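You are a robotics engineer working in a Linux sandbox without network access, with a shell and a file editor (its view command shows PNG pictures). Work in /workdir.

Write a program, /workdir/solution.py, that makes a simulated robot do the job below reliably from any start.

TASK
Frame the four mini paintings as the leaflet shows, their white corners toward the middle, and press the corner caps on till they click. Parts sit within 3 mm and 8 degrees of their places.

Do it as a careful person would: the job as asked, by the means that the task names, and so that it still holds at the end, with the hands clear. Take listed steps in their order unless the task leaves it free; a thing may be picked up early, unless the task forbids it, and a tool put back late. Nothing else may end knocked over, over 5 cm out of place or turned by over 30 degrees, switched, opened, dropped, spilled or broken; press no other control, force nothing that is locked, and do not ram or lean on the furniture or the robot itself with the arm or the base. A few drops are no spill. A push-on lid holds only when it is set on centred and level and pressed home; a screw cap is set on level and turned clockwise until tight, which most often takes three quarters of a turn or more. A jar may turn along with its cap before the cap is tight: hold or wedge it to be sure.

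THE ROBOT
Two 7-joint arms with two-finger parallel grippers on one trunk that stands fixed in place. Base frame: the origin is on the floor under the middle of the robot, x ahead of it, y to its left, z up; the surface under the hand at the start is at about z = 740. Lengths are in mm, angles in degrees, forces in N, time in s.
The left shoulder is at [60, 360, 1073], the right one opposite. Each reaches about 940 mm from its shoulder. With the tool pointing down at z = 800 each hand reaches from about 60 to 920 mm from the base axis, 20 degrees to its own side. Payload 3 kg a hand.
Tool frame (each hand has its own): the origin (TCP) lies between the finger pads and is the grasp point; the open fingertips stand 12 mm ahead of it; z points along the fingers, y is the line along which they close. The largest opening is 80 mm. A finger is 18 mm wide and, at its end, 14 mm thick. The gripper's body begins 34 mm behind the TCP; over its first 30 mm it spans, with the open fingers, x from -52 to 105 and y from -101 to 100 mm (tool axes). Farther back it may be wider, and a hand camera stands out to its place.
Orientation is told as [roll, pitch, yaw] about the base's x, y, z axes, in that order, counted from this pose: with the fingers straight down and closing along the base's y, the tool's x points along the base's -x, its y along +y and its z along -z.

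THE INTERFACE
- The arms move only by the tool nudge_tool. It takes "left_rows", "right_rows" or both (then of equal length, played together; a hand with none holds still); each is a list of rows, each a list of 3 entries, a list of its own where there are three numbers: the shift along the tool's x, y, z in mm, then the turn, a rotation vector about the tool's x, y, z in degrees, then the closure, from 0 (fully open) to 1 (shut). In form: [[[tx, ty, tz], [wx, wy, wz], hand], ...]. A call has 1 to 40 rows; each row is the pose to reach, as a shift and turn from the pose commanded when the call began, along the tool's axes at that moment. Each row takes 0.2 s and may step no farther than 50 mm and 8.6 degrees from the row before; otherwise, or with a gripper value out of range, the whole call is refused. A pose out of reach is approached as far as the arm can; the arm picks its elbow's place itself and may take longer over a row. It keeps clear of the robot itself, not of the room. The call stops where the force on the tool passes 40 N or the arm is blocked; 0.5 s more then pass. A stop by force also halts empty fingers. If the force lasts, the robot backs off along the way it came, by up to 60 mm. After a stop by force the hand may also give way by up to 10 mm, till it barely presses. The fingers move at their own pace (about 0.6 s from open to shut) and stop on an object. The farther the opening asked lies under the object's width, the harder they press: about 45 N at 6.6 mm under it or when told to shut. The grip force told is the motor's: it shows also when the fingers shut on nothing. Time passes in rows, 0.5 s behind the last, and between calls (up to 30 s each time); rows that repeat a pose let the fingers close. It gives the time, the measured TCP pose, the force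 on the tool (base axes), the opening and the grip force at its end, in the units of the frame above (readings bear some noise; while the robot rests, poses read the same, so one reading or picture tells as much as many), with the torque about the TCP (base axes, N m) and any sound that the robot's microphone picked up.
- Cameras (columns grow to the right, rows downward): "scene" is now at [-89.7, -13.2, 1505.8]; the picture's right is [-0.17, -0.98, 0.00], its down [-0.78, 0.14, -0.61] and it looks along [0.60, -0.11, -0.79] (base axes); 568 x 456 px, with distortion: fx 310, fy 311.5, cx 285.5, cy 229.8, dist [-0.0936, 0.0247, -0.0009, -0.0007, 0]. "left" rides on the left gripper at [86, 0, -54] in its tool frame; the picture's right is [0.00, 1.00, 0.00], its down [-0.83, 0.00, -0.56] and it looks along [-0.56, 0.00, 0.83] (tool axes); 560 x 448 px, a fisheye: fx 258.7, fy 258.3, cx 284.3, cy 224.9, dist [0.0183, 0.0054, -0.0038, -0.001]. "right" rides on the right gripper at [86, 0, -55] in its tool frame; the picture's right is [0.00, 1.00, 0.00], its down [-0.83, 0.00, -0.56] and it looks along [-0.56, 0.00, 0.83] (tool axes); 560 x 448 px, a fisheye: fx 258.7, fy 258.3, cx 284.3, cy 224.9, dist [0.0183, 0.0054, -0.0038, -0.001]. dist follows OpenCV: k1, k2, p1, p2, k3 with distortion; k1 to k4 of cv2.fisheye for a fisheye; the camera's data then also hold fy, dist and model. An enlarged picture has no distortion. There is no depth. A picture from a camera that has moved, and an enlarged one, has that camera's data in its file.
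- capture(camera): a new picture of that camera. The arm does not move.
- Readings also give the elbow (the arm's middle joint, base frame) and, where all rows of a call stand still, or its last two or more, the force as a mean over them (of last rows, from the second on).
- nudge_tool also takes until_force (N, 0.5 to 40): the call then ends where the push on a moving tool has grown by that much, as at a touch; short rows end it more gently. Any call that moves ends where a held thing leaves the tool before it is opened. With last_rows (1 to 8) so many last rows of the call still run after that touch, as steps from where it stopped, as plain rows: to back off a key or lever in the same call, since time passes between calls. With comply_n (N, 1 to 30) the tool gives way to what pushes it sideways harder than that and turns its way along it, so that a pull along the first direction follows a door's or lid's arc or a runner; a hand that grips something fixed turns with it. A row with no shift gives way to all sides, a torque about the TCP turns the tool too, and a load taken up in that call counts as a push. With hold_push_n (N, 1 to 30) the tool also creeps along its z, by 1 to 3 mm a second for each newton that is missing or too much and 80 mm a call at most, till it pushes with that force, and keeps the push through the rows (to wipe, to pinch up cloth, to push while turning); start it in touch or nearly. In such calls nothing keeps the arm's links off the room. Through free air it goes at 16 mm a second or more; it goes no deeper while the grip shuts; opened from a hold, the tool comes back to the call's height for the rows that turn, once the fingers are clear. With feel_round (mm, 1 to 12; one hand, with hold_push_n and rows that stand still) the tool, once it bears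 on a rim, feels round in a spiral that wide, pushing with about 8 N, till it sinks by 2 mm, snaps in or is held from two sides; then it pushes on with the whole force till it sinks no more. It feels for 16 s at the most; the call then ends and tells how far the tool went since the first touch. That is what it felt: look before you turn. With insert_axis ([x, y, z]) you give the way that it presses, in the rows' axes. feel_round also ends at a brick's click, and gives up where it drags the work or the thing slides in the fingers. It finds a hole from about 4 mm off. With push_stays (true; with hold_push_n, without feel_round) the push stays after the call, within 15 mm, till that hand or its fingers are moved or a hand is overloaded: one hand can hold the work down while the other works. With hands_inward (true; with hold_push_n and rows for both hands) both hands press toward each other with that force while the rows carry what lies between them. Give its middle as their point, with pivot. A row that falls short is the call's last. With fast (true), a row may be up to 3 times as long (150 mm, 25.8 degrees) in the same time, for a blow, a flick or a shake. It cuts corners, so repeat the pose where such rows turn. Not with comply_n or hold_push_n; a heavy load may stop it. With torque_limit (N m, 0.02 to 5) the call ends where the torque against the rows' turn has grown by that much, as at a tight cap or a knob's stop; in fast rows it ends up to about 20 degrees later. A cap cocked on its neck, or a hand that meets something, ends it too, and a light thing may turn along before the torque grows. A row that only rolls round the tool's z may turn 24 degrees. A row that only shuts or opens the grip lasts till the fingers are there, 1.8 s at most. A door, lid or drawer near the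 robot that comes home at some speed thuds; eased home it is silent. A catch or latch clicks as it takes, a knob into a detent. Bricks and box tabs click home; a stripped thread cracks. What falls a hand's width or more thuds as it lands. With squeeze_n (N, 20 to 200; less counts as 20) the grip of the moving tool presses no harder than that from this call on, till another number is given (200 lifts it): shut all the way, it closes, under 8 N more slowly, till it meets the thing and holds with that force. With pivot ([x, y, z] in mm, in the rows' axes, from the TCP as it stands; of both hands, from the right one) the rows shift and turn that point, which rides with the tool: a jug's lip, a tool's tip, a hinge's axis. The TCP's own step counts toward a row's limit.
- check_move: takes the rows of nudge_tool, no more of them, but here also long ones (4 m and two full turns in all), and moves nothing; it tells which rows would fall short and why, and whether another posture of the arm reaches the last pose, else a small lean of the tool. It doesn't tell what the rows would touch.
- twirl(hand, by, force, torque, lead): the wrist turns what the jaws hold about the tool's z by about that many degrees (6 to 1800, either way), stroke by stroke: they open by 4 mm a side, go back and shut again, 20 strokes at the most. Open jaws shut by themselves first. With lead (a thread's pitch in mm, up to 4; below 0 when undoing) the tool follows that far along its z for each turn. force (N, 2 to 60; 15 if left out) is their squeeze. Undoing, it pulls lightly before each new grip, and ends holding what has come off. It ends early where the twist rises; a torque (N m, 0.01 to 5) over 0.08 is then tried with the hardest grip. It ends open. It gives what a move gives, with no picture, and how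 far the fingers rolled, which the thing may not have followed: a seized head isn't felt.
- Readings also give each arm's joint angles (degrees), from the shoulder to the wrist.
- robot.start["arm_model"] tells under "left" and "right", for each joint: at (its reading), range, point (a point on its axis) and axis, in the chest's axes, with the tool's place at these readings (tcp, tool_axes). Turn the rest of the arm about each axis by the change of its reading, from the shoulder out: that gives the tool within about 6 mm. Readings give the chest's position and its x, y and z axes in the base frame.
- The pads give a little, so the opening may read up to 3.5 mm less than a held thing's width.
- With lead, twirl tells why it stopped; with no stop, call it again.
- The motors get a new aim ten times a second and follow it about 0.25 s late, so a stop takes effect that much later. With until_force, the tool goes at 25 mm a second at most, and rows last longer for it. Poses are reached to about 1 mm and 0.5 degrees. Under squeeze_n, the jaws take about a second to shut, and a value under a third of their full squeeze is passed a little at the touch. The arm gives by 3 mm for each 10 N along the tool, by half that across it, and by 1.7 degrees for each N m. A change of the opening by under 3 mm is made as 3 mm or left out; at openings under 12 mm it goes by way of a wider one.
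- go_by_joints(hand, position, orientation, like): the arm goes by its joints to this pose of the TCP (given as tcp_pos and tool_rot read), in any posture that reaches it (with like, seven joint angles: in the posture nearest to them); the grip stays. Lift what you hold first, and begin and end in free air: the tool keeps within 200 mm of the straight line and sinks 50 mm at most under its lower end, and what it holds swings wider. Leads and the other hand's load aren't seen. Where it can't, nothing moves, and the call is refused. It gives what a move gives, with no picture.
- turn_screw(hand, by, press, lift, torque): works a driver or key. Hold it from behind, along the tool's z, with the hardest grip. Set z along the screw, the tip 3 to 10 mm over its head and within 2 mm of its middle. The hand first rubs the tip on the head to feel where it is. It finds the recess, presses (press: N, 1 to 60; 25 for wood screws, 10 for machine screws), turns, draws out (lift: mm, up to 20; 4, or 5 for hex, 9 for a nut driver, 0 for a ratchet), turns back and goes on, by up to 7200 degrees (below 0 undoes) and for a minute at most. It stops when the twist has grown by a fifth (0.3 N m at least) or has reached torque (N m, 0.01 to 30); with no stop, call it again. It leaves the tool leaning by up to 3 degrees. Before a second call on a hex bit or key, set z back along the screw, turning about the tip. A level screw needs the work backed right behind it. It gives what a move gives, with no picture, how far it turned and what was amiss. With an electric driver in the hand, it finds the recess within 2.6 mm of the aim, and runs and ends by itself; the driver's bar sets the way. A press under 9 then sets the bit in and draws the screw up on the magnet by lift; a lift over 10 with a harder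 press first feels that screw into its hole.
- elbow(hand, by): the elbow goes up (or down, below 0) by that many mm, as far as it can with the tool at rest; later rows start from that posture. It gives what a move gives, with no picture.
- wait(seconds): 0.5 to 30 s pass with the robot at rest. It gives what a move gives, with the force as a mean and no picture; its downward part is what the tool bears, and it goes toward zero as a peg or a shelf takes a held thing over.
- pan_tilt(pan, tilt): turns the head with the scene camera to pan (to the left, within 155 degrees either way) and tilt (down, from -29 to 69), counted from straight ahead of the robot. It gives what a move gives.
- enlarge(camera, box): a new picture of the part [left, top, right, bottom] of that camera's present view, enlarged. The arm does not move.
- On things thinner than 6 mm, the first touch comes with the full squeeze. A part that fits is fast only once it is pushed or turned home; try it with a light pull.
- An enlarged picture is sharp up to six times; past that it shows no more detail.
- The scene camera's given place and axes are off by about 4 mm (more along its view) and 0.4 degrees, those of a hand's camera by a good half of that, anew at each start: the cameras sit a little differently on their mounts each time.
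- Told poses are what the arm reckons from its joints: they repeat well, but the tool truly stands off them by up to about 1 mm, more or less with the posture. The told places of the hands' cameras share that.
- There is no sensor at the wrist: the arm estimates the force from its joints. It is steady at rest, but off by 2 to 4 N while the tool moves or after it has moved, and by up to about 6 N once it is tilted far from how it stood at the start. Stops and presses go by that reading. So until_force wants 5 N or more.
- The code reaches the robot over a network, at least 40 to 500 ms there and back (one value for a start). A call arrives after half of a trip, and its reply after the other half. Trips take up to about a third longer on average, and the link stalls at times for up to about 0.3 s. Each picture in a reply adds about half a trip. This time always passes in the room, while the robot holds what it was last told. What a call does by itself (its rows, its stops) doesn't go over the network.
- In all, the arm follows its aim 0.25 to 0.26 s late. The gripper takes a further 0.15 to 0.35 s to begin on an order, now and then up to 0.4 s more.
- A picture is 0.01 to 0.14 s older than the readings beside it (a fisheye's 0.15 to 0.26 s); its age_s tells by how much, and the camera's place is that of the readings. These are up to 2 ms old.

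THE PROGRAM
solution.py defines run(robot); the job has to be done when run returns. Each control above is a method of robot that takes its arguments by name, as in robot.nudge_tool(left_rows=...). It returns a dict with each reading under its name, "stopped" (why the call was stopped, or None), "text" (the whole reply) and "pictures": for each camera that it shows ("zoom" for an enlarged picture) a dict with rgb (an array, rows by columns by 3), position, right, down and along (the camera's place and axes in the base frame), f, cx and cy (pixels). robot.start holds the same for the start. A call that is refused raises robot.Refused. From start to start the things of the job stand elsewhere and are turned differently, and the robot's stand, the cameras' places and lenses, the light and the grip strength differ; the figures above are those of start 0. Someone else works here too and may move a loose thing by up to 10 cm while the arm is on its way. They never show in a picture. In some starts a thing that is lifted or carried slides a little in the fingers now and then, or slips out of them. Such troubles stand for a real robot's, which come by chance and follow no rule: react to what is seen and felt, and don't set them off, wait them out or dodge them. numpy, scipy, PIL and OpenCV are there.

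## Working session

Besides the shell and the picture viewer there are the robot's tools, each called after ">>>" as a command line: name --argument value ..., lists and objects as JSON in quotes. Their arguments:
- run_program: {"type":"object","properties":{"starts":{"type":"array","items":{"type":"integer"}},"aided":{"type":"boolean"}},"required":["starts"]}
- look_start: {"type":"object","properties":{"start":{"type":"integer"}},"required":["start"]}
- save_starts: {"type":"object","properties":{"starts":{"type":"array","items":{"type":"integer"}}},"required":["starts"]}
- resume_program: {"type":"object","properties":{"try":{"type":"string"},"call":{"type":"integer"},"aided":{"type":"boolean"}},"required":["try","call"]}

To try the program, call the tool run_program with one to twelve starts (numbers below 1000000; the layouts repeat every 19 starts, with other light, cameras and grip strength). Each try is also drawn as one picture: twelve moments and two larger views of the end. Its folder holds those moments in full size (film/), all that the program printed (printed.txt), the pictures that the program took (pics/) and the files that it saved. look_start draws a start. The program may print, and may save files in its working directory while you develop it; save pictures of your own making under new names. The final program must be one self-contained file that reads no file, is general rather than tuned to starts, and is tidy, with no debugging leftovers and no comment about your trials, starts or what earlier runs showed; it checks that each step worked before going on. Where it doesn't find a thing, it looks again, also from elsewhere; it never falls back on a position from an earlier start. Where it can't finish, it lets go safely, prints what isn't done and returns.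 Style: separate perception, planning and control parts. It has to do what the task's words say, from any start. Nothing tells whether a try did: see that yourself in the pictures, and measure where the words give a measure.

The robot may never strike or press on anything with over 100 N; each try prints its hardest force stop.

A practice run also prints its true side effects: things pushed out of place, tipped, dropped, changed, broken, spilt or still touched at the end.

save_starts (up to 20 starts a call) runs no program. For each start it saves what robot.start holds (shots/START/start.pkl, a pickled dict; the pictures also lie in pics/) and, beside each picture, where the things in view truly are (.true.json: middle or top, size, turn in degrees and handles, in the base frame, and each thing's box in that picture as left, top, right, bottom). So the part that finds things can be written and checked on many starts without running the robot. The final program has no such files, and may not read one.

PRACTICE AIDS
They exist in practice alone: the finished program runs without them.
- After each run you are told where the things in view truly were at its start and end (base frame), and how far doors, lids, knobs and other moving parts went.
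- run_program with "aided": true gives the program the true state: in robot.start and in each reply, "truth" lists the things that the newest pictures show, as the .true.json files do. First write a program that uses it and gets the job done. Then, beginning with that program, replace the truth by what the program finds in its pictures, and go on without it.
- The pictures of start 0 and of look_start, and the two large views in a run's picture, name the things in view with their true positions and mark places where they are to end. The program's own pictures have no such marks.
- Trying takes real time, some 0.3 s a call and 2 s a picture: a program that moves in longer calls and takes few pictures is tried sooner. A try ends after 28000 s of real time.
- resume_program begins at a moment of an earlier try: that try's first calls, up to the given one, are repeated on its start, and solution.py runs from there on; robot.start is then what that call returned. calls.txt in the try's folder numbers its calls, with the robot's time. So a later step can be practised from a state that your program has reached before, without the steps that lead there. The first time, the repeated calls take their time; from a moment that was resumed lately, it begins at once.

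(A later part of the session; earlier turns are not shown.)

```bash
cd /workdir && cat src/f_find.py
```

```text
# ======================================================================================
# Perception: finding the board, the leaflet and the parts
# ======================================================================================

TABLE_HEIGHT = 740.0
SEARCH_STEP = 4.0
# The ranges of log(red / green) and log(green / blue), measured against the bare work board.
TINTS = {'teal': ((-9, -0.18), (-0.12, 0.25)), 'pink': ((0.33, 9), (-9, -0.2)), 'blue': ((-0.8, 0.02), (-9, -0.2)),
         'gold': ((0.08, 0.5), (0.62, 9)), 'dark wood': ((0.24, 0.46), (0.2, 0.7)),
         'pale wood': ((0.12, 0.32), (0.18, 0.6)), 'neutral': ((-0.1, 0.11), (-0.12, 0.16))}


def chroma(colours):
    logs = np.log(colours + 0.03)
    return logs[..., :2] - logs[..., 1:]


def likeness(colours, tint):
    """From 0 to 1, how much balanced colours look like the tint."""
    low, high = np.transpose(TINTS[tint])
    ratios = chroma(colours)
    return np.clip(0.5 + np.minimum(ratios - low, high - ratios).min(-1) / 0.05, 0, 1)


def board_grey(picture, board):
    """The colour of the bare work board in a picture."""
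    points = apply(board, grid(np.arange(-165, 140, 8), [*range(-350, -130, 8), *range(134, 351, 8)], [0]))
    colours = picture.sample(picture.project(points[picture.shows(points)])[0])
    middle = np.zeros(2)
    for radius in (0.3, 0.15, 0.08, 0.08):
        plain = np.linalg.norm(chroma(colours) - middle, axis=1) < radius
        middle = np.median(chroma(colours[plain]), axis=0)
    return np.median(colours[plain], axis=0)


def find_board_roughly(picture):
    """The likeliest pose of the board in an overview, as a cool slab with a dark panel, and its score."""
    step = 5.0
    xs, ys = np.arange(150, 1000, step), np.arange(-750, 750, step)
    logs = np.log(picture.colours(grid(xs, ys, [TABLE_HEIGHT + 20])) + 0.04).reshape(len(xs), len(ys), 3)
    warmth, light = logs[..., 0] - logs[..., 2], logs.mean(2)
    offsets = np.arange(-430, 431, step)

    def mean(image, mask):
        return cv2.filter2D(image.astype(np.float32), -1, (mask / mask.sum()).astype(np.float32))

    found = []
    for yaw in range(-60, 61, 4):
        x, y, _ = np.moveaxis((grid(offsets, offsets, [0]) @ rot(EZ * yaw)).reshape(len(offsets), -1, 3), -1, 0)
        off_panel = np.maximum(np.abs(x) - 94, np.abs(y) - 114)
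        off_board = np.maximum(np.abs(x - BOARD_SPAN[0].mean()) - 160, np.abs(y) - 360)
        dark = mean(light, (off_panel > 11) & (off_panel < 41)) - mean(light, off_panel < -4)
        cool = mean(warmth, (off_board > 5) & (off_board < 30)) - mean(warmth, (off_board < 0) & (off_panel > 11))
        score = np.maximum(dark, 0) * np.maximum(cool, 0)
        i, j = np.unravel_index(np.argmax(score), score.shape)
        found.append((pose(rot(EZ * yaw), (xs[i], ys[j], TABLE_HEIGHT + BOARD_THICKNESS)), score[i, j]))
    return max(found, key=lambda entry: entry[1])


def register(pictures, board, occluders):
    """The board's level pose near board. Each picture's camera is corrected so that it sees the board just there."""
    board = fit(BOARD, board, pictures, (15, 15, 1.5, 0.01, 0.01, 3), (25, 15, 8, 4, 2), occluders)
    for picture in pictures:
        seen = fit(BOARD, board, [picture], (2, 2, 2, 0.25, 0.25, 0.25), (4, 2.5, 1.5, 1), occluders)
        picture.correct(board @ inverse(seen))
    return board


def over_views(pictures, points, rate, occluders=Boxes(), floor=0.3):
    """For each row of points, the mean of rate(picture, rows) over those that the pictures show, near ones counting most."""
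    total, amount = np.zeros((2, len(points)))
    for picture in pictures:
        middles = points.mean(1)
        distance = np.linalg.norm(middles - picture.eye, axis=1)
        rows = np.nonzero((distance < 520) & picture.shows(middles, occluders))[0]
        for chunk in np.array_split(rows, len(rows) // 8000 + 1) if len(rows) else ():
            values, weights = rate(picture, chunk)
            weights = weights * picture.project(points[chunk])[1] * (350 / distance[chunk, None]) ** 3
            total[chunk] += (values * weights).mean(1)
            amount[chunk] += weights.mean(1)
    return total / np.maximum(amount, floor)


def tint_score(pictures, points, tint, occluders=Boxes()):
    """For each row of points, how much of it the pictures show in the tint."""
    return over_views(pictures, points, lambda picture, rows: (likeness(picture.colours(points[rows]), tint), 1.0),
                      occluders)


def edge_score(pictures, shape, frames, occluders):
    """For each pose of the shape, roughly how much of its outline the pictures show."""
    pick = np.linspace(0, len(shape.points) - 1, 64).astype(int)
    points = apply_each(frames, shape.points[pick])

    def rate(picture, rows):
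        rotations = frames[rows, :3, :3]
        way = unit(np.einsum('ni,nij->nj', picture.eye - frames[rows, :3, 3], rotations))
        facing = np.einsum('pkj,nj->npk', shape.normals[pick], way).max(2) > 0.1
        return picture.edges(points[rows], shape.tangents[pick] @ rotations.transpose(0, 2, 1)), facing

    return over_views(pictures, points, rate, occluders, floor=0.2)


def hole_score(pictures, shape, frames, occluders):
    """For each pose of the shape, how dark the pictures are where its holes should show."""
    points = apply_each(frames, shape.holes[:, :3])

    def rate(picture, rows):
        upward = np.sum(unit(picture.eye - frames[rows, :3, 3]) * frames[rows, :3, 2], axis=1)
        return picture.dark_spots(points[rows]), upward[:, None] * shape.holes[:, 3] > 0.25

    return over_views(pictures, points, rate, occluders, floor=0.1)


def find_leaflet(pictures, board):
    """The pose of the middle of the leaflet's lower edge, where its paper meets the table, or None."""
    xs, ys = np.arange(150, 380, 4), np.arange(-600, 601, 4)
    points = apply(board, grid(xs, ys, [-BOARD_THICKNESS]))[:, None]
    paper = (tint_score(pictures, points, 'neutral') - tint_score(pictures, points, 'pale wood')).reshape(len(xs), -1)
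    along = np.linspace(-200, 200, 30)
    inside = np.vstack([grid([7], along, [0]), grid([12, 18, 24], [-202, -196, 196, 202], [0])])
    outside = np.vstack([grid([-7], along, [0]), grid([-2, 4, 10], [-232, -224, 224, 232], [0])])
    frames = poses(rot(np.arange(-24, 25, 2)[:, None] * EZ)[:, None],
                   grid(np.arange(156, 320, 4), np.arange(-320, 321, 8), [-BOARD_THICKNESS]))

    def mean(marks):
        cells = np.rint((apply_each(frames, marks)[..., :2] - (xs[0], ys[0])) / 4).astype(int)
        return paper[tuple(np.moveaxis(np.clip(cells, 0, np.array(paper.shape) - 1), -1, 0))].mean(1)

    scores = mean(inside) - mean(outside)
    return board @ frames[np.argmax(scores)] if scores.max() > 0.6 else None


def off_board(spots):
    """How far spots in the board's frame lie outside each of its four edges."""
    return np.stack([BOARD_SPAN[0, 0] - spots[..., 0], spots[..., 0] - BOARD_SPAN[0, 1],
                     BOARD_SPAN[1, 0] - spots[..., 1], spots[..., 1] - BOARD_SPAN[1, 1]], axis=-1)


def resting_poses(kind, spots, step):
    """The poses, in the board's frame, in which a part can rest over the spots: flat, or leaning on the board's edge."""
    yaws = rot(np.arange(0, 180, 3 if kind.slender else 7.5)[:, None] * EZ)
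    sides = [np.eye(3), rot(90 * EX), rot(-90 * EX), rot(180 * EX)][:4 if kind.slender else 2]
    outside = off_board(spots)
    floor = np.where(outside.max(1) > 0, -BOARD_THICKNESS, 0.0)
    found = [poses((yaws @ side)[:, None], np.column_stack([spots[:, :2], floor + np.abs(side[2]) @ kind.half]))
             for side in sides]
    for edge, outward in enumerate((-EX, EX, -EY, EY)):
        near = spots[(outside.argmax(1) == edge) & (outside[:, edge] > -step)]
        overhang = off_board(near)[:, edge]
        reach = np.abs(outward @ yaws)[:, :2] @ kind.half[:2]
        slope = np.arange(BOARD_THICKNESS + 3, 2 * kind.half[0], 4.0)
        lean = np.arcsin(BOARD_THICKNESS / slope)
        needed = (slope - reach[:, None]) * np.cos(lean) + kind.half[2] * np.sin(lean)
        i, j, k = np.nonzero((np.abs(overhang[:, None, None] - needed) < step / 2) & (slope < 2 * reach[:, None] + 4))
        if len(i):
            middles = near[i] + (needed[j, k] - overhang[i])[:, None] * outward
            middles[:, 2] = reach[j] * np.sin(lean[k]) + kind.half[2] * np.cos(lean[k]) - BOARD_THICKNESS
            found.append(poses(rot(np.degrees(lean[k])[:, None] * np.cross(EZ, outward)) @ yaws[j], middles))
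    return np.concatenate(found)


def lies_flat(frame):
    return np.abs(frame[2, :3]).max() > np.cos(np.radians(2.5))


def at_rest(kind, frame, board):
    """The pose in which a part comes to rest on the board when it is let go at frame."""
    side = np.argmax(np.abs(frame[2, :3]))
    rotation = swing(frame[:3, side] * np.sign(frame[2, side]), EZ) @ frame[:3, :3]
    return pose(rotation, (*frame[:2, 3], board[2, 3] + kind.half[side]))


def nearest_views(pictures, point):
    shown = [picture for picture in pictures if picture.shows(point[None])[0]]
    return sorted(shown, key=lambda picture: np.linalg.norm(picture.eye - point))[:3]


def inner_points(kind):
    """Points well inside a part."""
    if kind.slender:
        return grid(np.linspace(-0.78, 0.78, 9), [0], [0]) * kind.half
    return grid([-0.7, 0, 0.7], [-0.55, 0.55], [0]) * kind.half


def judge(kind, frame, pictures, occluders):
    """A part at frame, scored by how well its edges, colour, holes and ends show in the pictures."""
    def tinted(points, *others):
        return tint_score(pictures, apply(frame, points)[:, None], kind.tint, sum(others, occluders))

    score = support(kind.shape, frame, pictures, occluders)[0] * tinted(inner_points(kind)).mean() ** 0.5
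    if len(kind.shape.holes):
        score *= 0.6 + 0.4 * hole_score(pictures, kind.shape, frame[None], occluders)[0]
    if kind.slender:
        ends = grid([-1, 1], [0], [0]) * kind.half + kind.solids.frames[0, :3, 3]
        score *= (0.6 + 0.4 * tinted(ends * (0.95, 1, 1)).min()) * (1.0 if tilt(frame) < 120 else 0.75)
        score *= 1.0 - 0.4 * tinted(ends * (1.1, 1, 1), kind.solids.moved(frame).grown(2)).max()
    return Part(kind, frame, score)


def refine(kind, frame, pictures, occluders, reaches=(4, 2.5, 1.5, 1)):
    """The part near frame that fits the pictures best."""
    spread = (4, 4, 0.7, 0.3, 0.3, 6) if lies_flat(frame) else (4, 4, 3, 5, 5, 6)
    return judge(kind, fit(kind.shape, frame, pictures, spread, reaches, occluders), pictures, occluders)


def search(kind, pictures, board, spots, occluders, tries):
    """Likely parts of a kind over the spots (in the board's frame)."""
    spots = spots + EZ * np.where(off_board(spots).max(1) > 0, -3.0, 9.0)[:, None]
    spots = spots[tint_score(pictures, apply(board, spots)[:, None], kind.tint, occluders) > 0.45]
    frames = board @ resting_poses(kind, spots, SEARCH_STEP)
    if kind is SPACER:
        frames = frames[hole_score(pictures, kind.shape, frames, occluders) > 0.25]
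    points = inner_points(kind)
    frames = frames[tint_score(pictures, apply_each(frames, points[[0, -1]]), kind.tint) > 0.35]
    colour = tint_score(pictures, apply_each(frames, points), kind.tint, occluders)
    best = np.argsort(-colour)[:min(40000, np.sum(colour > 0.5))]
    frames = frames[best]
    scores = colour[best] * edge_score(pictures, kind.shape, frames, occluders) * (1 - tilt(frames) / 900)
    ends = apply_each(frames, grid([-1, 1], [0], [0]) * kind.half)
    found = []
    while len(found) < tries and scores.max(initial=0) > 0.15:
        best = np.argmax(scores)
        found.append(refine(kind, frames[best], nearest_views(pictures, frames[best, :3, 3]), occluders))
        moved = np.minimum(*[np.linalg.norm(ends - pair, axis=2).max(1) for pair in (ends[best], ends[best, ::-1])])
        alike = frames[:, :3, 2] @ frames[best, :3, 2] > 0.95
        scores = scores * np.where(moved < 0.7 * kind.half[0], np.where(alike & (moved < 9), 0.0, 0.85), 1.0)
    return found


def search_caps(pictures, board, spots, occluders):
    """Small golden blobs over the spots, as upright caps."""
    spots = spots + EZ * (CAP.half[2] - BOARD_THICKNESS * (off_board(spots).max(1) > 0))[:, None]
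    ring = rot(np.arange(0, 360, 45)[:, None] * EZ) @ EX
    frames = board @ poses(np.eye(3), spots)
    inside = tint_score(pictures, apply_each(frames, 4.5 * ring), 'gold', occluders)
    frames, inside = frames[inside > 0.25], inside[inside > 0.25]
    scores = inside - 1.5 * tint_score(pictures, apply_each(frames, 17 * ring), 'gold', occluders)
    found = []
    while scores.max(initial=0) > 0.15:
        best = np.argmax(scores)
        distance = np.linalg.norm(frames[:, :2, 3] - frames[best, :2, 3], axis=1)
        weights = np.maximum(scores - 0.6 * scores[best], 0) * (distance < 9)
        frame = frames[best].copy()
        frame[:2, 3] = weights @ frames[:, :2, 3] / weights.sum()
        found.append(Part(CAP, frame, 0.5 * scores[best]))
        scores[distance < 14] = 0
    return found


def whiteness(kind, frame, pictures, occluders):
    """How white a painting's white corner shows if it is at frame; a third where no picture shows that face."""
    points = apply(frame, kind.white_corner * np.array([[1, 1, 1], [0.88, 1, 1], [1, 0.82, 1], [1.08, 1.1, 1]]))
    facing = [picture for picture in pictures if unit(picture.eye - points[0]) @ frame[:3, 2] > 0.2]

    def rate(picture, rows):
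        colours = picture.colours(points[rows, None])
        return likeness(colours, 'neutral') * np.clip((colours.mean(-1) - 0.8) / 0.5, 0, 1), 1.0

    shown = any(picture.shows(points, occluders).any() for picture in facing)
    return over_views(facing, points[:, None], rate, occluders).mean() if shown else 0.3


def oriented(part, pictures, board, occluders, before=None):
    """The part with its top side settled, which its outline leaves open.

    A painting tells it by its white corner. A spacer is taken to have kept its top side if it was seen before,
    and else to have it up or, having tipped off the board, away from the board.
    """
    frames = [part.frame @ turn(axis, 180) for axis in (np.zeros(3), EX, EY, EZ)]
    if part.kind.white_corner:
        part.frame = max(frames, key=lambda frame: whiteness(part.kind, frame, pictures, occluders))
    elif part.kind is SPACER:
        outward = board[:3, :3] @ (-EX, EX, -EY, EY)[np.argmax(off_board(apply(inverse(board), part.frame[:3, 3])))]
        top = EZ + 0.3 * outward + (0 if before is None else 0.8 * before[:3, 2])
        part.frame = max(frames[:2], key=lambda frame: frame[:3, 2] @ top)
    return part


def find_parts(pictures, scene, spots):
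    """The best of the parts that the scene lacks which the pictures show over the spots."""
    board, wanted, found = scene.board, scene.missing(), []
    for group in (PAINTINGS, [LONG_RAIL, SHORT_RAIL], [SPACER], [CAP]):
        occluders, candidates = scene.screens() + solids_of(found), []
        for kind in group:
            if kind in wanted:
                candidates += (search_caps(pictures, board, spots, occluders) if kind is CAP else
                               search(kind, pictures, board, spots, occluders, 5 + 5 * wanted.count(kind)))
        for part in sorted(candidates, key=lambda part: -part.score * scene.trust(part)):
            needed = sum(other.kind is part.kind for other in found) < wanted.count(part.kind)
            if needed and part.score > 0.15 and not part.solids.grown(-3).touching(solids_of(scene.parts + found)).any():
                found.append(oriented(part, pictures, board, occluders))
    return found


# ======================================================================================
# Perception: close looks at a single part
# ======================================================================================

CLEAR_SCORE = 0.4


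def close_score(kind, frame, pictures, occluders):
    """From 0 to 1, how well close pictures bear out a part at frame."""
    colour = tint_score(pictures, apply(frame, inner_points(kind))[:, None], kind.tint).mean()
    score = support(kind.shape, frame, pictures, occluders)[0] * min(1.0, 0.3 + 1.5 * colour)
    return score * cap_end_score(frame, pictures, occluders) if kind is CAP else score


def cap_end_score(frame, pictures, occluders):
    """How well it agrees with the pictures that a cap at frame has its dark hole in its base and none in its top."""
    ring = rot(np.outer(np.arange(0, 360, 30), EZ)) @ EX
    scores = [1.0]
    for picture, end in itertools.product(pictures, (-1, 1)):
        middle = apply(frame, end * CAP.half[2] * EZ)
        if end * unit(picture.eye - middle) @ frame[:3, 2] > 0.25 and picture.shows(middle[None], occluders)[0]:
            inner, outer = (np.median(picture.colours(middle + radius * ring @ frame[:3, :3].T).mean(1))
                            for radius in (1.8, 4.8))
            hollow = np.clip(np.log((outer + 0.02) / (inner + 0.02)) / 0.5 - 0.3, 0, 1)
            scores.append(1 - 0.3 * (hollow if end > 0 else 1 - hollow))
    return min(scores)


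def guesses(part, pictures, board, occluders):
    """Poses to start from in a close look at a part: it may lie on another side than it seemed from afar."""
    if part.kind is CAP:
        spots = apply(inverse(board), part.frame[:3, 3]) * (1, 1, 0) + grid(*[np.arange(-16, 17, 2)] * 2, [0])
        blobs = [blob.frame for blob in search_caps(pictures[-1:], board, spots, occluders)[:2]]
        sides = [np.eye(4), turn(EX, 180)] + [shift(z=0.75) @ turn(EZ, yaw) @ turn(EY, 90) for yaw in range(0, 360, 20)]
        return [part.frame] + [blob @ side for blob in blobs for side in sides]
    if part.kind.slender:
        frames = [part.frame @ turn(EX, angle) for angle in range(0, 360, 90)]
        heights = [part.kind.half[1 + np.argmax(np.abs(frame[2, 1:3]))] for frame in frames]
        return [raised(frame, height - heights[0]) for frame, height in zip(frames, heights)]
    return [part.frame] + [shift(*step) @ part.frame for step in 6 * np.array([EX, -EX, EY, -EY])]


def examine(part, pictures, board, occluders):
    """A loose part as close pictures show it, scored by the last of them."""
    def settled(frame, reaches):
        spread = (3, 3, 1.5, 0.3, 0.3, 8) if lies_flat(frame) else (3, 3, 3, 5, 5, 6)
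        frame = fit(part.kind.shape, frame, pictures, spread, reaches, occluders)
        return Part(part.kind, frame, close_score(part.kind, frame, pictures, occluders))

    found = sorted((settled(frame, (4, 2, 1)) for frame in guesses(part, pictures, board, occluders)),
                   key=lambda guess: -guess.score)
    best = max((settled(guess.frame, (1.5, 0.8, 0.5)) for guess in found[:3]), key=lambda guess: guess.score)
    best.score = close_score(part.kind, best.frame, pictures[-1:], occluders)
    return oriented(best, pictures, board, occluders, part.frame)


def measure_grip(kind, tool, grip, pictures):
    """The tool's pose in the frame of the part between its jaws, which may have slid, and how clearly that shows."""
    def settled(frame, spread, reaches):
        frame = fit(kind.shape, frame, pictures, spread, reaches, basis=tool[:3, :3])
        return frame, support(kind.shape, frame, pictures)[0]

    held = inverse(grip)
    found = [settled(tool @ held, (2, 0.3, 1, 0.6, 1.5, 0.6), (3, 2, 1, 0.6))]
    if found[0][1] < 0.5:
        for along, down, angle in grid([-8, 0, 8], [-5, 0, 5], [-12, 0, 12]):
            slid = tool @ shift(along, 0, down) @ turn(EY, angle) @ held
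            found.append(settled(slid, (4, 0.3, 3, 0.6, 6, 0.6), (5, 3, 1.5, 0.6)))
    frame, score = max(found, key=lambda entry: entry[1] + 0.05 * (entry is found[0]))
    return inverse(frame) @ tool, score


def find_post(tip, pictures, occluders):
    """The pose of a post's top near tip, and how clearly it shows."""
    frames = [fit(POST_TIP, shift(*step) @ tip, pictures, (1, 1, 0.1, 0.01, 0.01, 0.01), (0.9, 0.5, 0.3), occluders)
              for step in grid([-1.2, 0, 1.2], [-1.2, 0, 1.2], [0])]
    return max(((frame, support(POST_TIP, frame, pictures, occluders)[0]) for frame in frames), key=lambda pair: pair[1])


def find_seated(kind, target, pictures, occluders):
    """The part that should sit at target, as the pictures show it."""
    sideways = 0.5 if kind is CAP else 1.5
    frames = [fit(kind.shape, raised(target, height), pictures, (sideways, sideways, 3, 3, 3, 2), (3, 2, 1, 0.6), occluders)
              for height in (0, 4, 9)]
    found = [Part(kind, frame, support(kind.shape, frame, pictures, occluders)[0]) for frame in frames]
    return max(found, key=lambda part: part.score + 0.05 * (part is found[0]))


class Scene:
    """What is known of the table: the board, the leaflet (in the board's frame) and the parts."""

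    SIDES = Boxes.spanning((-900, 900, -900, 900, -60, -BOARD_THICKNESS), (-400, 600, -900, -650, -60, 900),
                           (-220, 600, 545, 900, -60, 45))

    def __init__(self, board):
        self.board = board
        self.leaflet = Boxes.spanning((160, 400, -450, 450, -20, 270))
        self.parts, self.refuted = [], []

    def move_board(self, board):
        """Take the board to be at another pose, and all that lies about along with it."""
        for part in self.parts:
            if not part.held:
                part.frame = board @ inverse(self.board) @ part.frame
        self.board = board

    def lying(self, without=None):
        return solids_of([part for part in self.parts if part is not without and not part.held])

    def obstacles(self, without=None):
        return (board_boxes() + self.SIDES + self.leaflet.grown(5)).moved(self.board) + self.lying(without)

    def screens(self, without=None):
        """What may hide a part from a camera."""
        return ((board_boxes(3.0) + self.leaflet).moved(self.board) + self.lying(without)).grown(-0.3)

    def free_places(self, kind):
        return [place for place in kind.places if not any(part.place is place for part in self.parts)]

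    def loose(self, kinds):
        return [part for part in self.parts if part.kind in kinds and part.place is None]

    def missing(self):
        """One entry for each part that is not known to be anywhere."""
        return [kind for kind in KINDS for _ in range(len(kind.places) - sum(part.kind is kind for part in self.parts))]

    def refute(self, part):
        self.parts.remove(part)
        self.refuted.append(part)

    def trust(self, part):
        """Lower for a find where a close look has shown that no such part is."""
        return 0.5 ** sum(other.kind is part.kind and apart(other.frame, part.frame)[0] < 12 for other in self.refuted)

    def spots(self, near=None, radius=140.0):
        """Points of the board's plane, in its frame, where parts may lie: all, or those near a point of the room."""
        spots = grid(np.arange(-215, 260, SEARCH_STEP), np.arange(-520, 521, SEARCH_STEP), [0])
        spots = spots[(np.abs(spots[:, 0] - 4) > 112) | (np.abs(spots[:, 1]) > 126)]
        if near is None:
            return spots
        return spots[np.linalg.norm((apply(self.board, spots) - near)[:, :2], axis=1) < radius]
```

```bash
cd /workdir && cat src/g_plan.py
```

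```text
# ======================================================================================
# Planning: grips, reach, where a part goes next, and the way there
# ======================================================================================

# A hold is a way to have a part between the jaws: the tool's pose in the part's frame (grip) and in the
# room (tool), the part's width there, the opening to come with, and a cost. Costs of about 1 are mild.
HOLD = np.dtype([('grip', float, (4, 4)), ('tool', float, (4, 4)), ('width', float), ('opening', float),
                 ('cost', float)])
# The gap between a finger and the part, the margin round the finger, and the cost of having no more room.
ROOMS = ((10.0, 5.0, 0.0), (6.0, 4.0, 0.15), (3.5, 2.5, 0.5), (1.75, 1.5, 1.2), (1.75, 0.3, 2.0), (1.0, 0.2, 3.5))
CRUISE_HEIGHT = 62.0
DETOUR_COST = 3.5
QUARTER_TURN_COST = 9.0


def holdable_boxes(kind):
    """The boxes of a part that the jaws can close on, each with the axis along which they close."""
    if kind is CAP:
        return [(np.zeros(3), kind.half, 1)]
    if not kind.slender:
        return [(np.zeros(3), kind.half, axis) for axis in range(3)]
    body, lap = kind.half - (18, 0, 0), np.array([kind.half[0] - 9, 0, kind.solids.frames[0, 2, 3]])
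    return [(np.zeros(3), body, 1), (np.zeros(3), body, 2),
            *[(lap * (end, 1, 1), np.array([9, 9, 6]), 2) for end in (-1, 1)]]


@cache
def holds_of(kind):
    """All the holds of a kind of part."""
    found = []
    for middle, half, axis in holdable_boxes(kind):
        holds = []
        for side, angle in itertools.product((-1, 1), range(0, 360, 10)):
            closing = side * np.eye(3)[axis]
            rotation = axes(rot(closing * angle) @ np.eye(3)[axis - 1], closing)
            across, along = rotation[:, 0], rotation[:, 2]
            spare = max(3.5, np.abs(across) @ half - 9)
            for offset in np.linspace(-spare, spare, 3 if spare < 8 else 5 if spare < 40 else 11):
                entry = np.min((half + offset * across * np.sign(along)) / np.maximum(np.abs(along), 1e-6))
                for depth, cost in ((8, 0.7), (11, 0.1), (14, 0.0)):
                    grip = pose(rotation, middle + offset * across + (depth - 12 - entry) * along)
                    cost += (np.linalg.norm(middle + offset * across) / (4 + 0.6 * kind.half[0])) ** 2
                    holds.append((grip, grip, 2 * half[axis], 80.0, cost))
        holds = np.array(holds, HOLD).view(np.recarray)
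        hand = finger_boxes(2 * half[axis] + 0.2).grown((1.5, 0, 0)) + HAND.grown(3)
        found.append(holds[hand.fit_at(holds.grip, kind.solids)])
    return np.concatenate(found).view(np.recarray)


def pitch_of(tools):
    """How far each tool leans about its closing axis; above zero its camera's side is raised."""
    return np.degrees(np.arctan2(tools[..., 2, 0], -tools[..., 2, 2]))


def roll_of(tools):
    """How far each tool's closing axis is off the level."""
    return np.abs(angle_between(tools[..., :3, 1], EZ) - 90)


def in_line(tools, tool, distance=8.0, angle=9.0):
    """Which of the tool poses lie straight over or under another one, and are turned as it is."""
    return ((np.linalg.norm(tools[..., :2, 3] - tool[:2, 3], axis=-1) < distance)
            & (np.sum(tools[..., :3, :3] * tool[:3, :3], axis=(-2, -1)) > 1 + 2 * np.cos(np.radians(angle))))


def leaning_tools(yaws, pitches):
    """Tool poses at the origin, for each yaw and pitch."""
    return poses(rot(np.outer(yaws, EZ))[:, None] @ TOOL_DOWN @ rot(np.outer(pitches, EY)), np.zeros(3))


def room_for(tools, widths, obstacles, rooms=ROOMS):
    """For each tool pose, the cost of the room that the hand has there and the opening that fits it."""
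    costs, openings = np.full(len(tools), np.inf), np.zeros(len(tools))
    clear = HAND.grown(3).fit_at(tools, obstacles)
    for width in np.unique(widths):
        rows = np.nonzero(clear & (widths == width))[0]
        for gap, margin, cost in rooms[::-1]:
            opening = min(80.0, width + 2 * gap)
            fingers = finger_boxes(width, opening).grown((0.6 * margin, margin, 1.5))
            rows = rows[fingers.fit_at(tools[rows], obstacles)]
            costs[rows], openings[rows] = cost, opening
    rows = np.nonzero(np.isfinite(costs))[0]
    costs[rows] += 0.8 * ~HAND.grown(12).fit_at(tools[rows], obstacles)
    return costs, openings


def cheapest(costs, finish, chunk, limit=None):
    """The cheapest move that finish(rows) gives. It adds the costs that take long to work out, to a chunk at a time."""
    order = np.argsort(costs)[:np.isfinite(costs).sum()][:limit]
    best = None
    for first in range(0, len(order), chunk):
        if best and best.cost < costs[order[first]] + 0.6:
            break
        best = better(best, finish(order[first:first + chunk]))
    return best


def better(*moves):
    return min((move for move in moves if move and np.isfinite(move.cost)), key=lambda move: move.cost, default=None)


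class Reach:
    """What tool poses cost one arm."""

    def __init__(self, kinematics):
        self.kinematics = kinematics
        self.known, self.failed = {}, []

    def joints(self, tools):
        """Roughly the joint angles for each tool pose; not numbers where it is out of reach."""
        cells = np.rint(np.hstack([tools[:, :3, 3] / 12, tools[:, :3, 1] / 0.08, tools[:, :3, 2] / 0.08]))
        keys = [cell.tobytes() for cell in cells.astype(np.int16)]
        new = {key: tool for key, tool in zip(keys, tools) if key not in self.known}
        if new:
            joints, reached = self.kinematics.solve(list(new.values()))
            self.known.update(zip(new, np.where(reached[:, None], joints, np.nan)))
        return np.array([self.known[key] for key in keys]).reshape(-1, 7)

    def strain(self, tools, wrist):
        """The cost of each tool pose, coming from the last joint's angle wrist."""
        joints = self.joints(tools)
        middle = (self.kinematics.low[6] + self.kinematics.high[6]) / 2
        limits = ((joints[:, 1], 70, 90), (np.abs(joints[:, 2]), 12, 40), (joints[:, 3], 155, 166),
                  (joints[:, 3], 65, 45), (np.abs(joints[:, 4]), 60, 115), (joints[:, 5], 15, -8),
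                  (np.abs(joints[:, 6] - middle), 110, 132))
        costs = sum(np.maximum((angles - easy) / (hard - easy), 0) ** 2 for angles, easy, hard in limits)
        costs += np.abs(joints[:, 6] - wrist) / 300
        for tool in self.failed:
            costs += 3.0 * in_line(tools, tool, 15, 17)
        return np.nan_to_num(costs, nan=np.inf)


@dataclass
class Move:
    """What a hand does with a part: it brings it to target and opens to opening.

    There the part is fitted to its place, or taken over by the other hand, or else set down.
    """

    cost: float
    hand: object
    hold: np.record
    target: np.ndarray
    opening: float
    place: np.ndarray = None
    takeover: np.record = None


class Planner:
    """Chooses poses and paths for the hands from what is known of the scene. It moves nothing."""

    def __init__(self, scene, hands):
        self.scene, self.hands = scene, hands
        self.bases = sum((arm_base_boxes(hand.kinematics.shoulder) for hand in hands), Boxes())

    def other(self, hand):
        return self.hands[1 - self.hands.index(hand)]

    def obstacles(self, without=None):
        return self.scene.obstacles(without) + self.bases

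    def with_room(self, holds, part):
        """The holds that the hand has room for, with their openings."""
        costs, openings = room_for(holds.tool, holds.width, self.obstacles(part))
        holds = holds.copy()
        holds.cost, holds.opening = holds.cost + costs, openings
        return holds[np.isfinite(costs)]

    def first_move(self, part):
        """The best way to take a loose part and bring it nearer to its place, or None."""
        spins = part.kind.symmetries[:(len(part.kind.symmetries) + 1) // 2]
        holds = np.concatenate([holds_of(part.kind)] * len(spins)).view(np.recarray)
        holds.tool = part.frame @ np.repeat(spins, len(holds) // len(spins), axis=0) @ holds.grip
        pitch, roll = pitch_of(holds.tool), roll_of(holds.tool)
        holds.cost += (pitch / 60) ** 2 + (roll / (6 if part.kind is CAP else 25)) ** 2
        holds = self.with_room(holds[(pitch > -32) & (pitch < 62) & (roll < (8 if part.kind is CAP else 30))], part)
        choices, sideways = [], apply(inverse(self.scene.board), part.frame[:3, 3])[1]
        for hand in self.hands:
            own = holds.copy()
            own.cost += hand.reach.strain(own.tool, hand.joints[6]) + 0.5 * hand.parked
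            own.cost += np.maximum(-hand.outward * sideways - 250, 0) / 50 + 0.7 * ~in_line(own.tool, hand.pose)
            choices.append((hand, own[np.isfinite(own.cost)]))
        return self.best_use(part, choices, True)

    @staticmethod
    def present_hold(hand):
        return np.array([(hand.load.grip, hand.pose, hand.load.width, 80.0, 0.0)], HOLD).view(np.recarray)

    def next_move(self, hand, may_fit):
        """The best thing to do with the part that a hand holds, or None."""
        return self.best_use(hand.load.part, [(hand, self.present_hold(hand))], may_fit)

    def putting_away(self, hand):
        return self.setting_down(hand, hand.load.part, self.present_hold(hand))

    def best_use(self, part, choices, may_fit):
        best = better(*[self.fitting(hand, part, holds) for hand, holds in choices if may_fit])
        if best is None or best.cost > DETOUR_COST + 1:
            best = better(best, *[self.setting_down(hand, part, holds) for hand, holds in choices])
            if part.kind.slender:
                best = better(best, *[self.handing_over(hand, part, holds[tilt(holds.grip) < 120])
                                      for hand, holds in choices])
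        return best

    def fitting(self, hand, part, holds):
        """The best move straight to a free place."""
        kind, obstacles = part.kind, self.obstacles(part)
        ends = [(place, place @ spin) for place in self.scene.free_places(kind)
                for spin in kind.symmetries[::1 + (kind is CAP)]]
        targets = self.scene.board @ np.array([end for _, end in ends])
        pitch = pitch_of(holds.grip)
        unseen = np.maximum(inverse(holds.grip)[:, 0, 3] + kind.half[0] - 95, 0)
        suitable = ((roll_of(holds.grip) < 6) & (pitch > -27) & (pitch < 33)
                    & (np.linalg.norm(holds.grip[:, :2, 3], axis=1) < 33))
        costs = np.where(suitable, holds.cost + (pitch / 22) ** 2 + unseen / 30, np.inf)

        def finish(rows):
            i, j = grid(rows, range(len(targets))).astype(int).T
            tools = targets[j] @ holds.grip[i]
            wrists = np.repeat(hand.reach.joints(holds.tool[rows])[:, 6], len(targets))
            totals = costs[i] + hand.reach.strain(tools, np.nan_to_num(wrists))
            totals += np.linalg.norm((tools - holds.tool[i])[:, :3, 3], axis=1) / 1000
            near = np.nonzero(totals < totals.min() + 2)[0]
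            room, openings = room_for(tools[near], holds.width[i[near]], obstacles, ROOMS[1:5])
            if not len(near):
                return None
            best = np.argmin(totals[near] + 0.3 * room)
            k = near[best]
            return Move(totals[k] + 0.3 * room[best], hand, holds[i[k]], targets[j[k]], openings[best], ends[j[k]][0])

        return cheapest(costs, finish, 30)

    def setting_down(self, hand, part, holds):
        """The best move to a free spot of the board, where the part ends as near upright as the hold allows."""
        kind, board, obstacles = part.kind, self.scene.board, self.obstacles(part)
        pitches = np.arange(-25, 56, 5)
        leans = leaning_tools([0], pitches)
        attitudes = leans @ inverse(holds.grip)[:, None]
        ups = attitudes[..., 2, :3]
        heights = np.abs(ups) @ kind.half
        lowest = apply_each(leans, (HAND.grown(4) + finger_boxes(0).grown(1.8)).corners())[..., 2].min(1)
        heights = np.maximum(heights, attitudes[..., 2, 3] - lowest)
        rest = kind.half[np.argmax(np.abs(ups), axis=-1)]
        costs = (holds.cost[:, None] + DETOUR_COST * (1 + part.detours) + (heights - rest) / 2 + (pitches / 60) ** 2
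                 + QUARTER_TURN_COST * np.rint(tilt(attitudes) / 90))
        costs[(heights > rest + 8) | (rest > 26) | (np.abs(ups).max(-1) < np.cos(np.radians(23)))] = np.inf
        spots = board @ poses(rot(np.outer(np.arange(0, 360, 30), EZ))[:, None],
                              grid(np.arange(-140, 121, 26), np.arange(-320, 321, 32), [0]))
        awkward = np.linalg.norm(spots[:, :2, 3] - part.frame[:2, 3], axis=1) / 600
        for arm in self.hands:
            distance = np.linalg.norm(spots[:, :2, 3] - arm.kinematics.shoulder[:2], axis=1)
            awkward += np.minimum(np.maximum(np.abs(distance - 550) - 130, 0) / 100, 1.0)

        def finish(rows):
            i, j = np.unravel_index(rows[0], costs.shape)
            resting = pose(attitudes[i, j, :3, :3], heights[i, j] * EZ)
            patch = Boxes(shift(z=21), (*(np.abs(resting[:2, :3]) @ kind.half + 22), 20))
            on_board = off_board(apply_each(inverse(board) @ spots, patch.grown(-12).corners())).max((1, 2)) < 0
            free = np.nonzero(on_board)[0][patch.fit_at(spots[on_board], obstacles)]
            free = free[np.argsort(awkward[free])[:240]]
            tools = spots[free] @ resting @ holds.grip[i]
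            room, openings = room_for(tools, np.full(len(free), holds.width[i]), obstacles, ROOMS[1:3])
            wrist = np.nan_to_num(hand.reach.joints(holds.tool[[i]])[0, 6])
            totals = costs[i, j] + awkward[free] + room + hand.reach.strain(tools, wrist)
            if not len(free):
                return None
            k = np.argmin(totals)
            return Move(totals[k], hand, holds[i], spots[free[k]] @ resting, openings[k])

        return cheapest(costs.ravel(), finish, 1, 16)

    def handing_over(self, hand, part, holds):
        """The best move that lets the other hand take a rail over from a quarter turn round it."""
        taker, obstacles = self.other(hand), self.obstacles(part)
        square = holds_of(part.kind)[np.abs(holds_of(part.kind).grip[:, 0, 2]) < 0.05]
        square = square[square.width >= min(part.kind.size)]
        square.opening = square.width + 24
        square.cost += (QUARTER_TURN_COST * np.rint(2 - tilt(square.grip) / 90)
                        + DETOUR_COST * (np.abs(square.grip[:, 0, 3]) > 33))
        middle = (hand.kinematics.shoulder + taker.kinematics.shoulder) / 2
        meetings = poses(rot(np.outer(np.arange(0, 360, 20), EZ))[:, None],
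                         grid([380, 460], [-50, 50], [0]) + (*middle[:2], self.scene.board[2, 3] + 170))

        def finish(rows):
            hold = holds[rows[0]]
            giver = (HAND + finger_boxes(hold.width, hold.width + 24)).grown(5).moved(hold.grip)
            options = square[np.abs(square.grip[:, :3, 2] @ hold.grip[:3, 2]) < 0.2]
            body = HAND + finger_boxes(18, 48)
            options = options[body.fit_at(options.grip, giver) & body.fit_at(options.grip @ shift(z=-40), giver)]
            moves = []
            for option in options[np.argsort(options.cost)[:6]]:
                targets = meetings @ pose(swing(hold.grip[:3, 2] + option.grip[:3, 2], -EZ))
                targets = targets[(targets @ hold.grip)[:, 1, 2] * hand.outward < -0.45]
                totals = hold.cost + option.cost + DETOUR_COST + np.zeros(len(targets))
                for arm, tools in ((hand, targets @ hold.grip), (taker, targets @ option.grip)):
                    totals += arm.reach.strain(tools, arm.joints[6])
                    totals[~HAND.grown(30).fit_at(tools, obstacles)] = np.inf
                if len(targets):
                    moves.append(Move(totals.min(), hand, hold, targets[np.argmin(totals)], hold.width + 24,
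                                      takeover=option))
            return better(*moves)

        far_out = np.maximum(1 - np.abs(holds.grip[:, 0, 3]) / (0.6 * part.kind.half[0]), 0)
        return cheapest(np.where(np.abs(holds.grip[:, 0, 2]) < 0.4, holds.cost + 6 * far_out, np.inf), finish, 1, 30)

    def view(self, hand, point, distance):
        """The cost and the tool pose of a view of a point from above and from that distance."""
        pitches, offsets = np.array([0, 15, 30]), distance * grid([-0.25, 0, 0.25], [-0.25, 0, 0.25], [0])
        tools = leaning_tools(np.arange(0, 360, 20), pitches)
        sighted = apply(hand.mount, distance * EZ)
        tools = poses(tools[:, None, :3, :3], (point - tools[:, :3, :3] @ sighted)[:, None] + offsets)
        costs = (hand.reach.strain(tools, hand.joints[6]) + np.abs(pitch_of(tools) - 15) / 50
                 + np.resize(2 * np.linalg.norm(offsets, axis=1) / distance, len(tools)))
        costs[~(HAND + finger_boxes(80)).grown(15).fit_at(tools, self.obstacles())] = np.inf
        return costs.min(), tools[np.argmin(costs)]

    def parking(self, hand):
        """Tool poses off to the hand's own side, the best first."""
        spot = apply(self.scene.board, (-40, 510 * hand.outward, 320))
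        spot[0] = np.clip(spot[0], 450, 560)
        tools = pose(None, spot) @ leaning_tools(np.arange(0, 360, 30), [0])
        middle = (hand.kinematics.low[6] + hand.kinematics.high[6]) / 2
        return tools[np.argsort(hand.reach.strain(tools, (2 * hand.joints[6] + middle) / 3))[:3]]

    def routes(self, hand, goal):
        """Paths on which a hand and its load get to a pose without touching anything, the plainest first."""
        other = self.other(hand)
        obstacles = self.obstacles() + other.body().moved(other.pose)
        body = hand.body()
        joints = hand.kinematics.solve(goal)[0][0]
        shares = np.linspace(0, 1, 3 + int(np.abs(joints - hand.joints).max() / 20))
        plain = hand.kinematics.forward(hand.joints + shares[:, None] * (joints - hand.joints))[0]
        plain[0], plain[-1] = hand.aim, goal
        under = plain[:, 2, 3] - apply_each(plain, body.corners())[..., 2].min(1)
        plain[:, 2, 3] = np.maximum(hand.aim[2, 3] + shares * (goal - hand.aim)[2, 3],
                                    self.scene.board[2, 3] + CRUISE_HEIGHT + under)
        distance, angle = apart(hand.aim, goal)
        paths = [[goal]] if distance < 70 and angle < 30 else []
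        for detour in ((0, 0, 0), (0, 0, 50), (-80, 0, 30), (80, 0, 30), (-160, 0, 60), (0, 100 * hand.outward, 90)):
            paths.append([plain[0], *(shift(*detour) @ plain[1:-1]), plain[-1], goal])
        for margin in (12, 1):
            for path in paths:
                steps = np.array(dense([hand.aim, *path], 20))
                ends = np.minimum(*[np.linalg.norm(steps[:, :2, 3] - end[:2, 3], axis=1) for end in (hand.aim, goal)])
                if body.grown(margin).fit_at(steps[ends > 30], obstacles).all() and HAND.fit_at(steps, obstacles).all():
                    yield path
```

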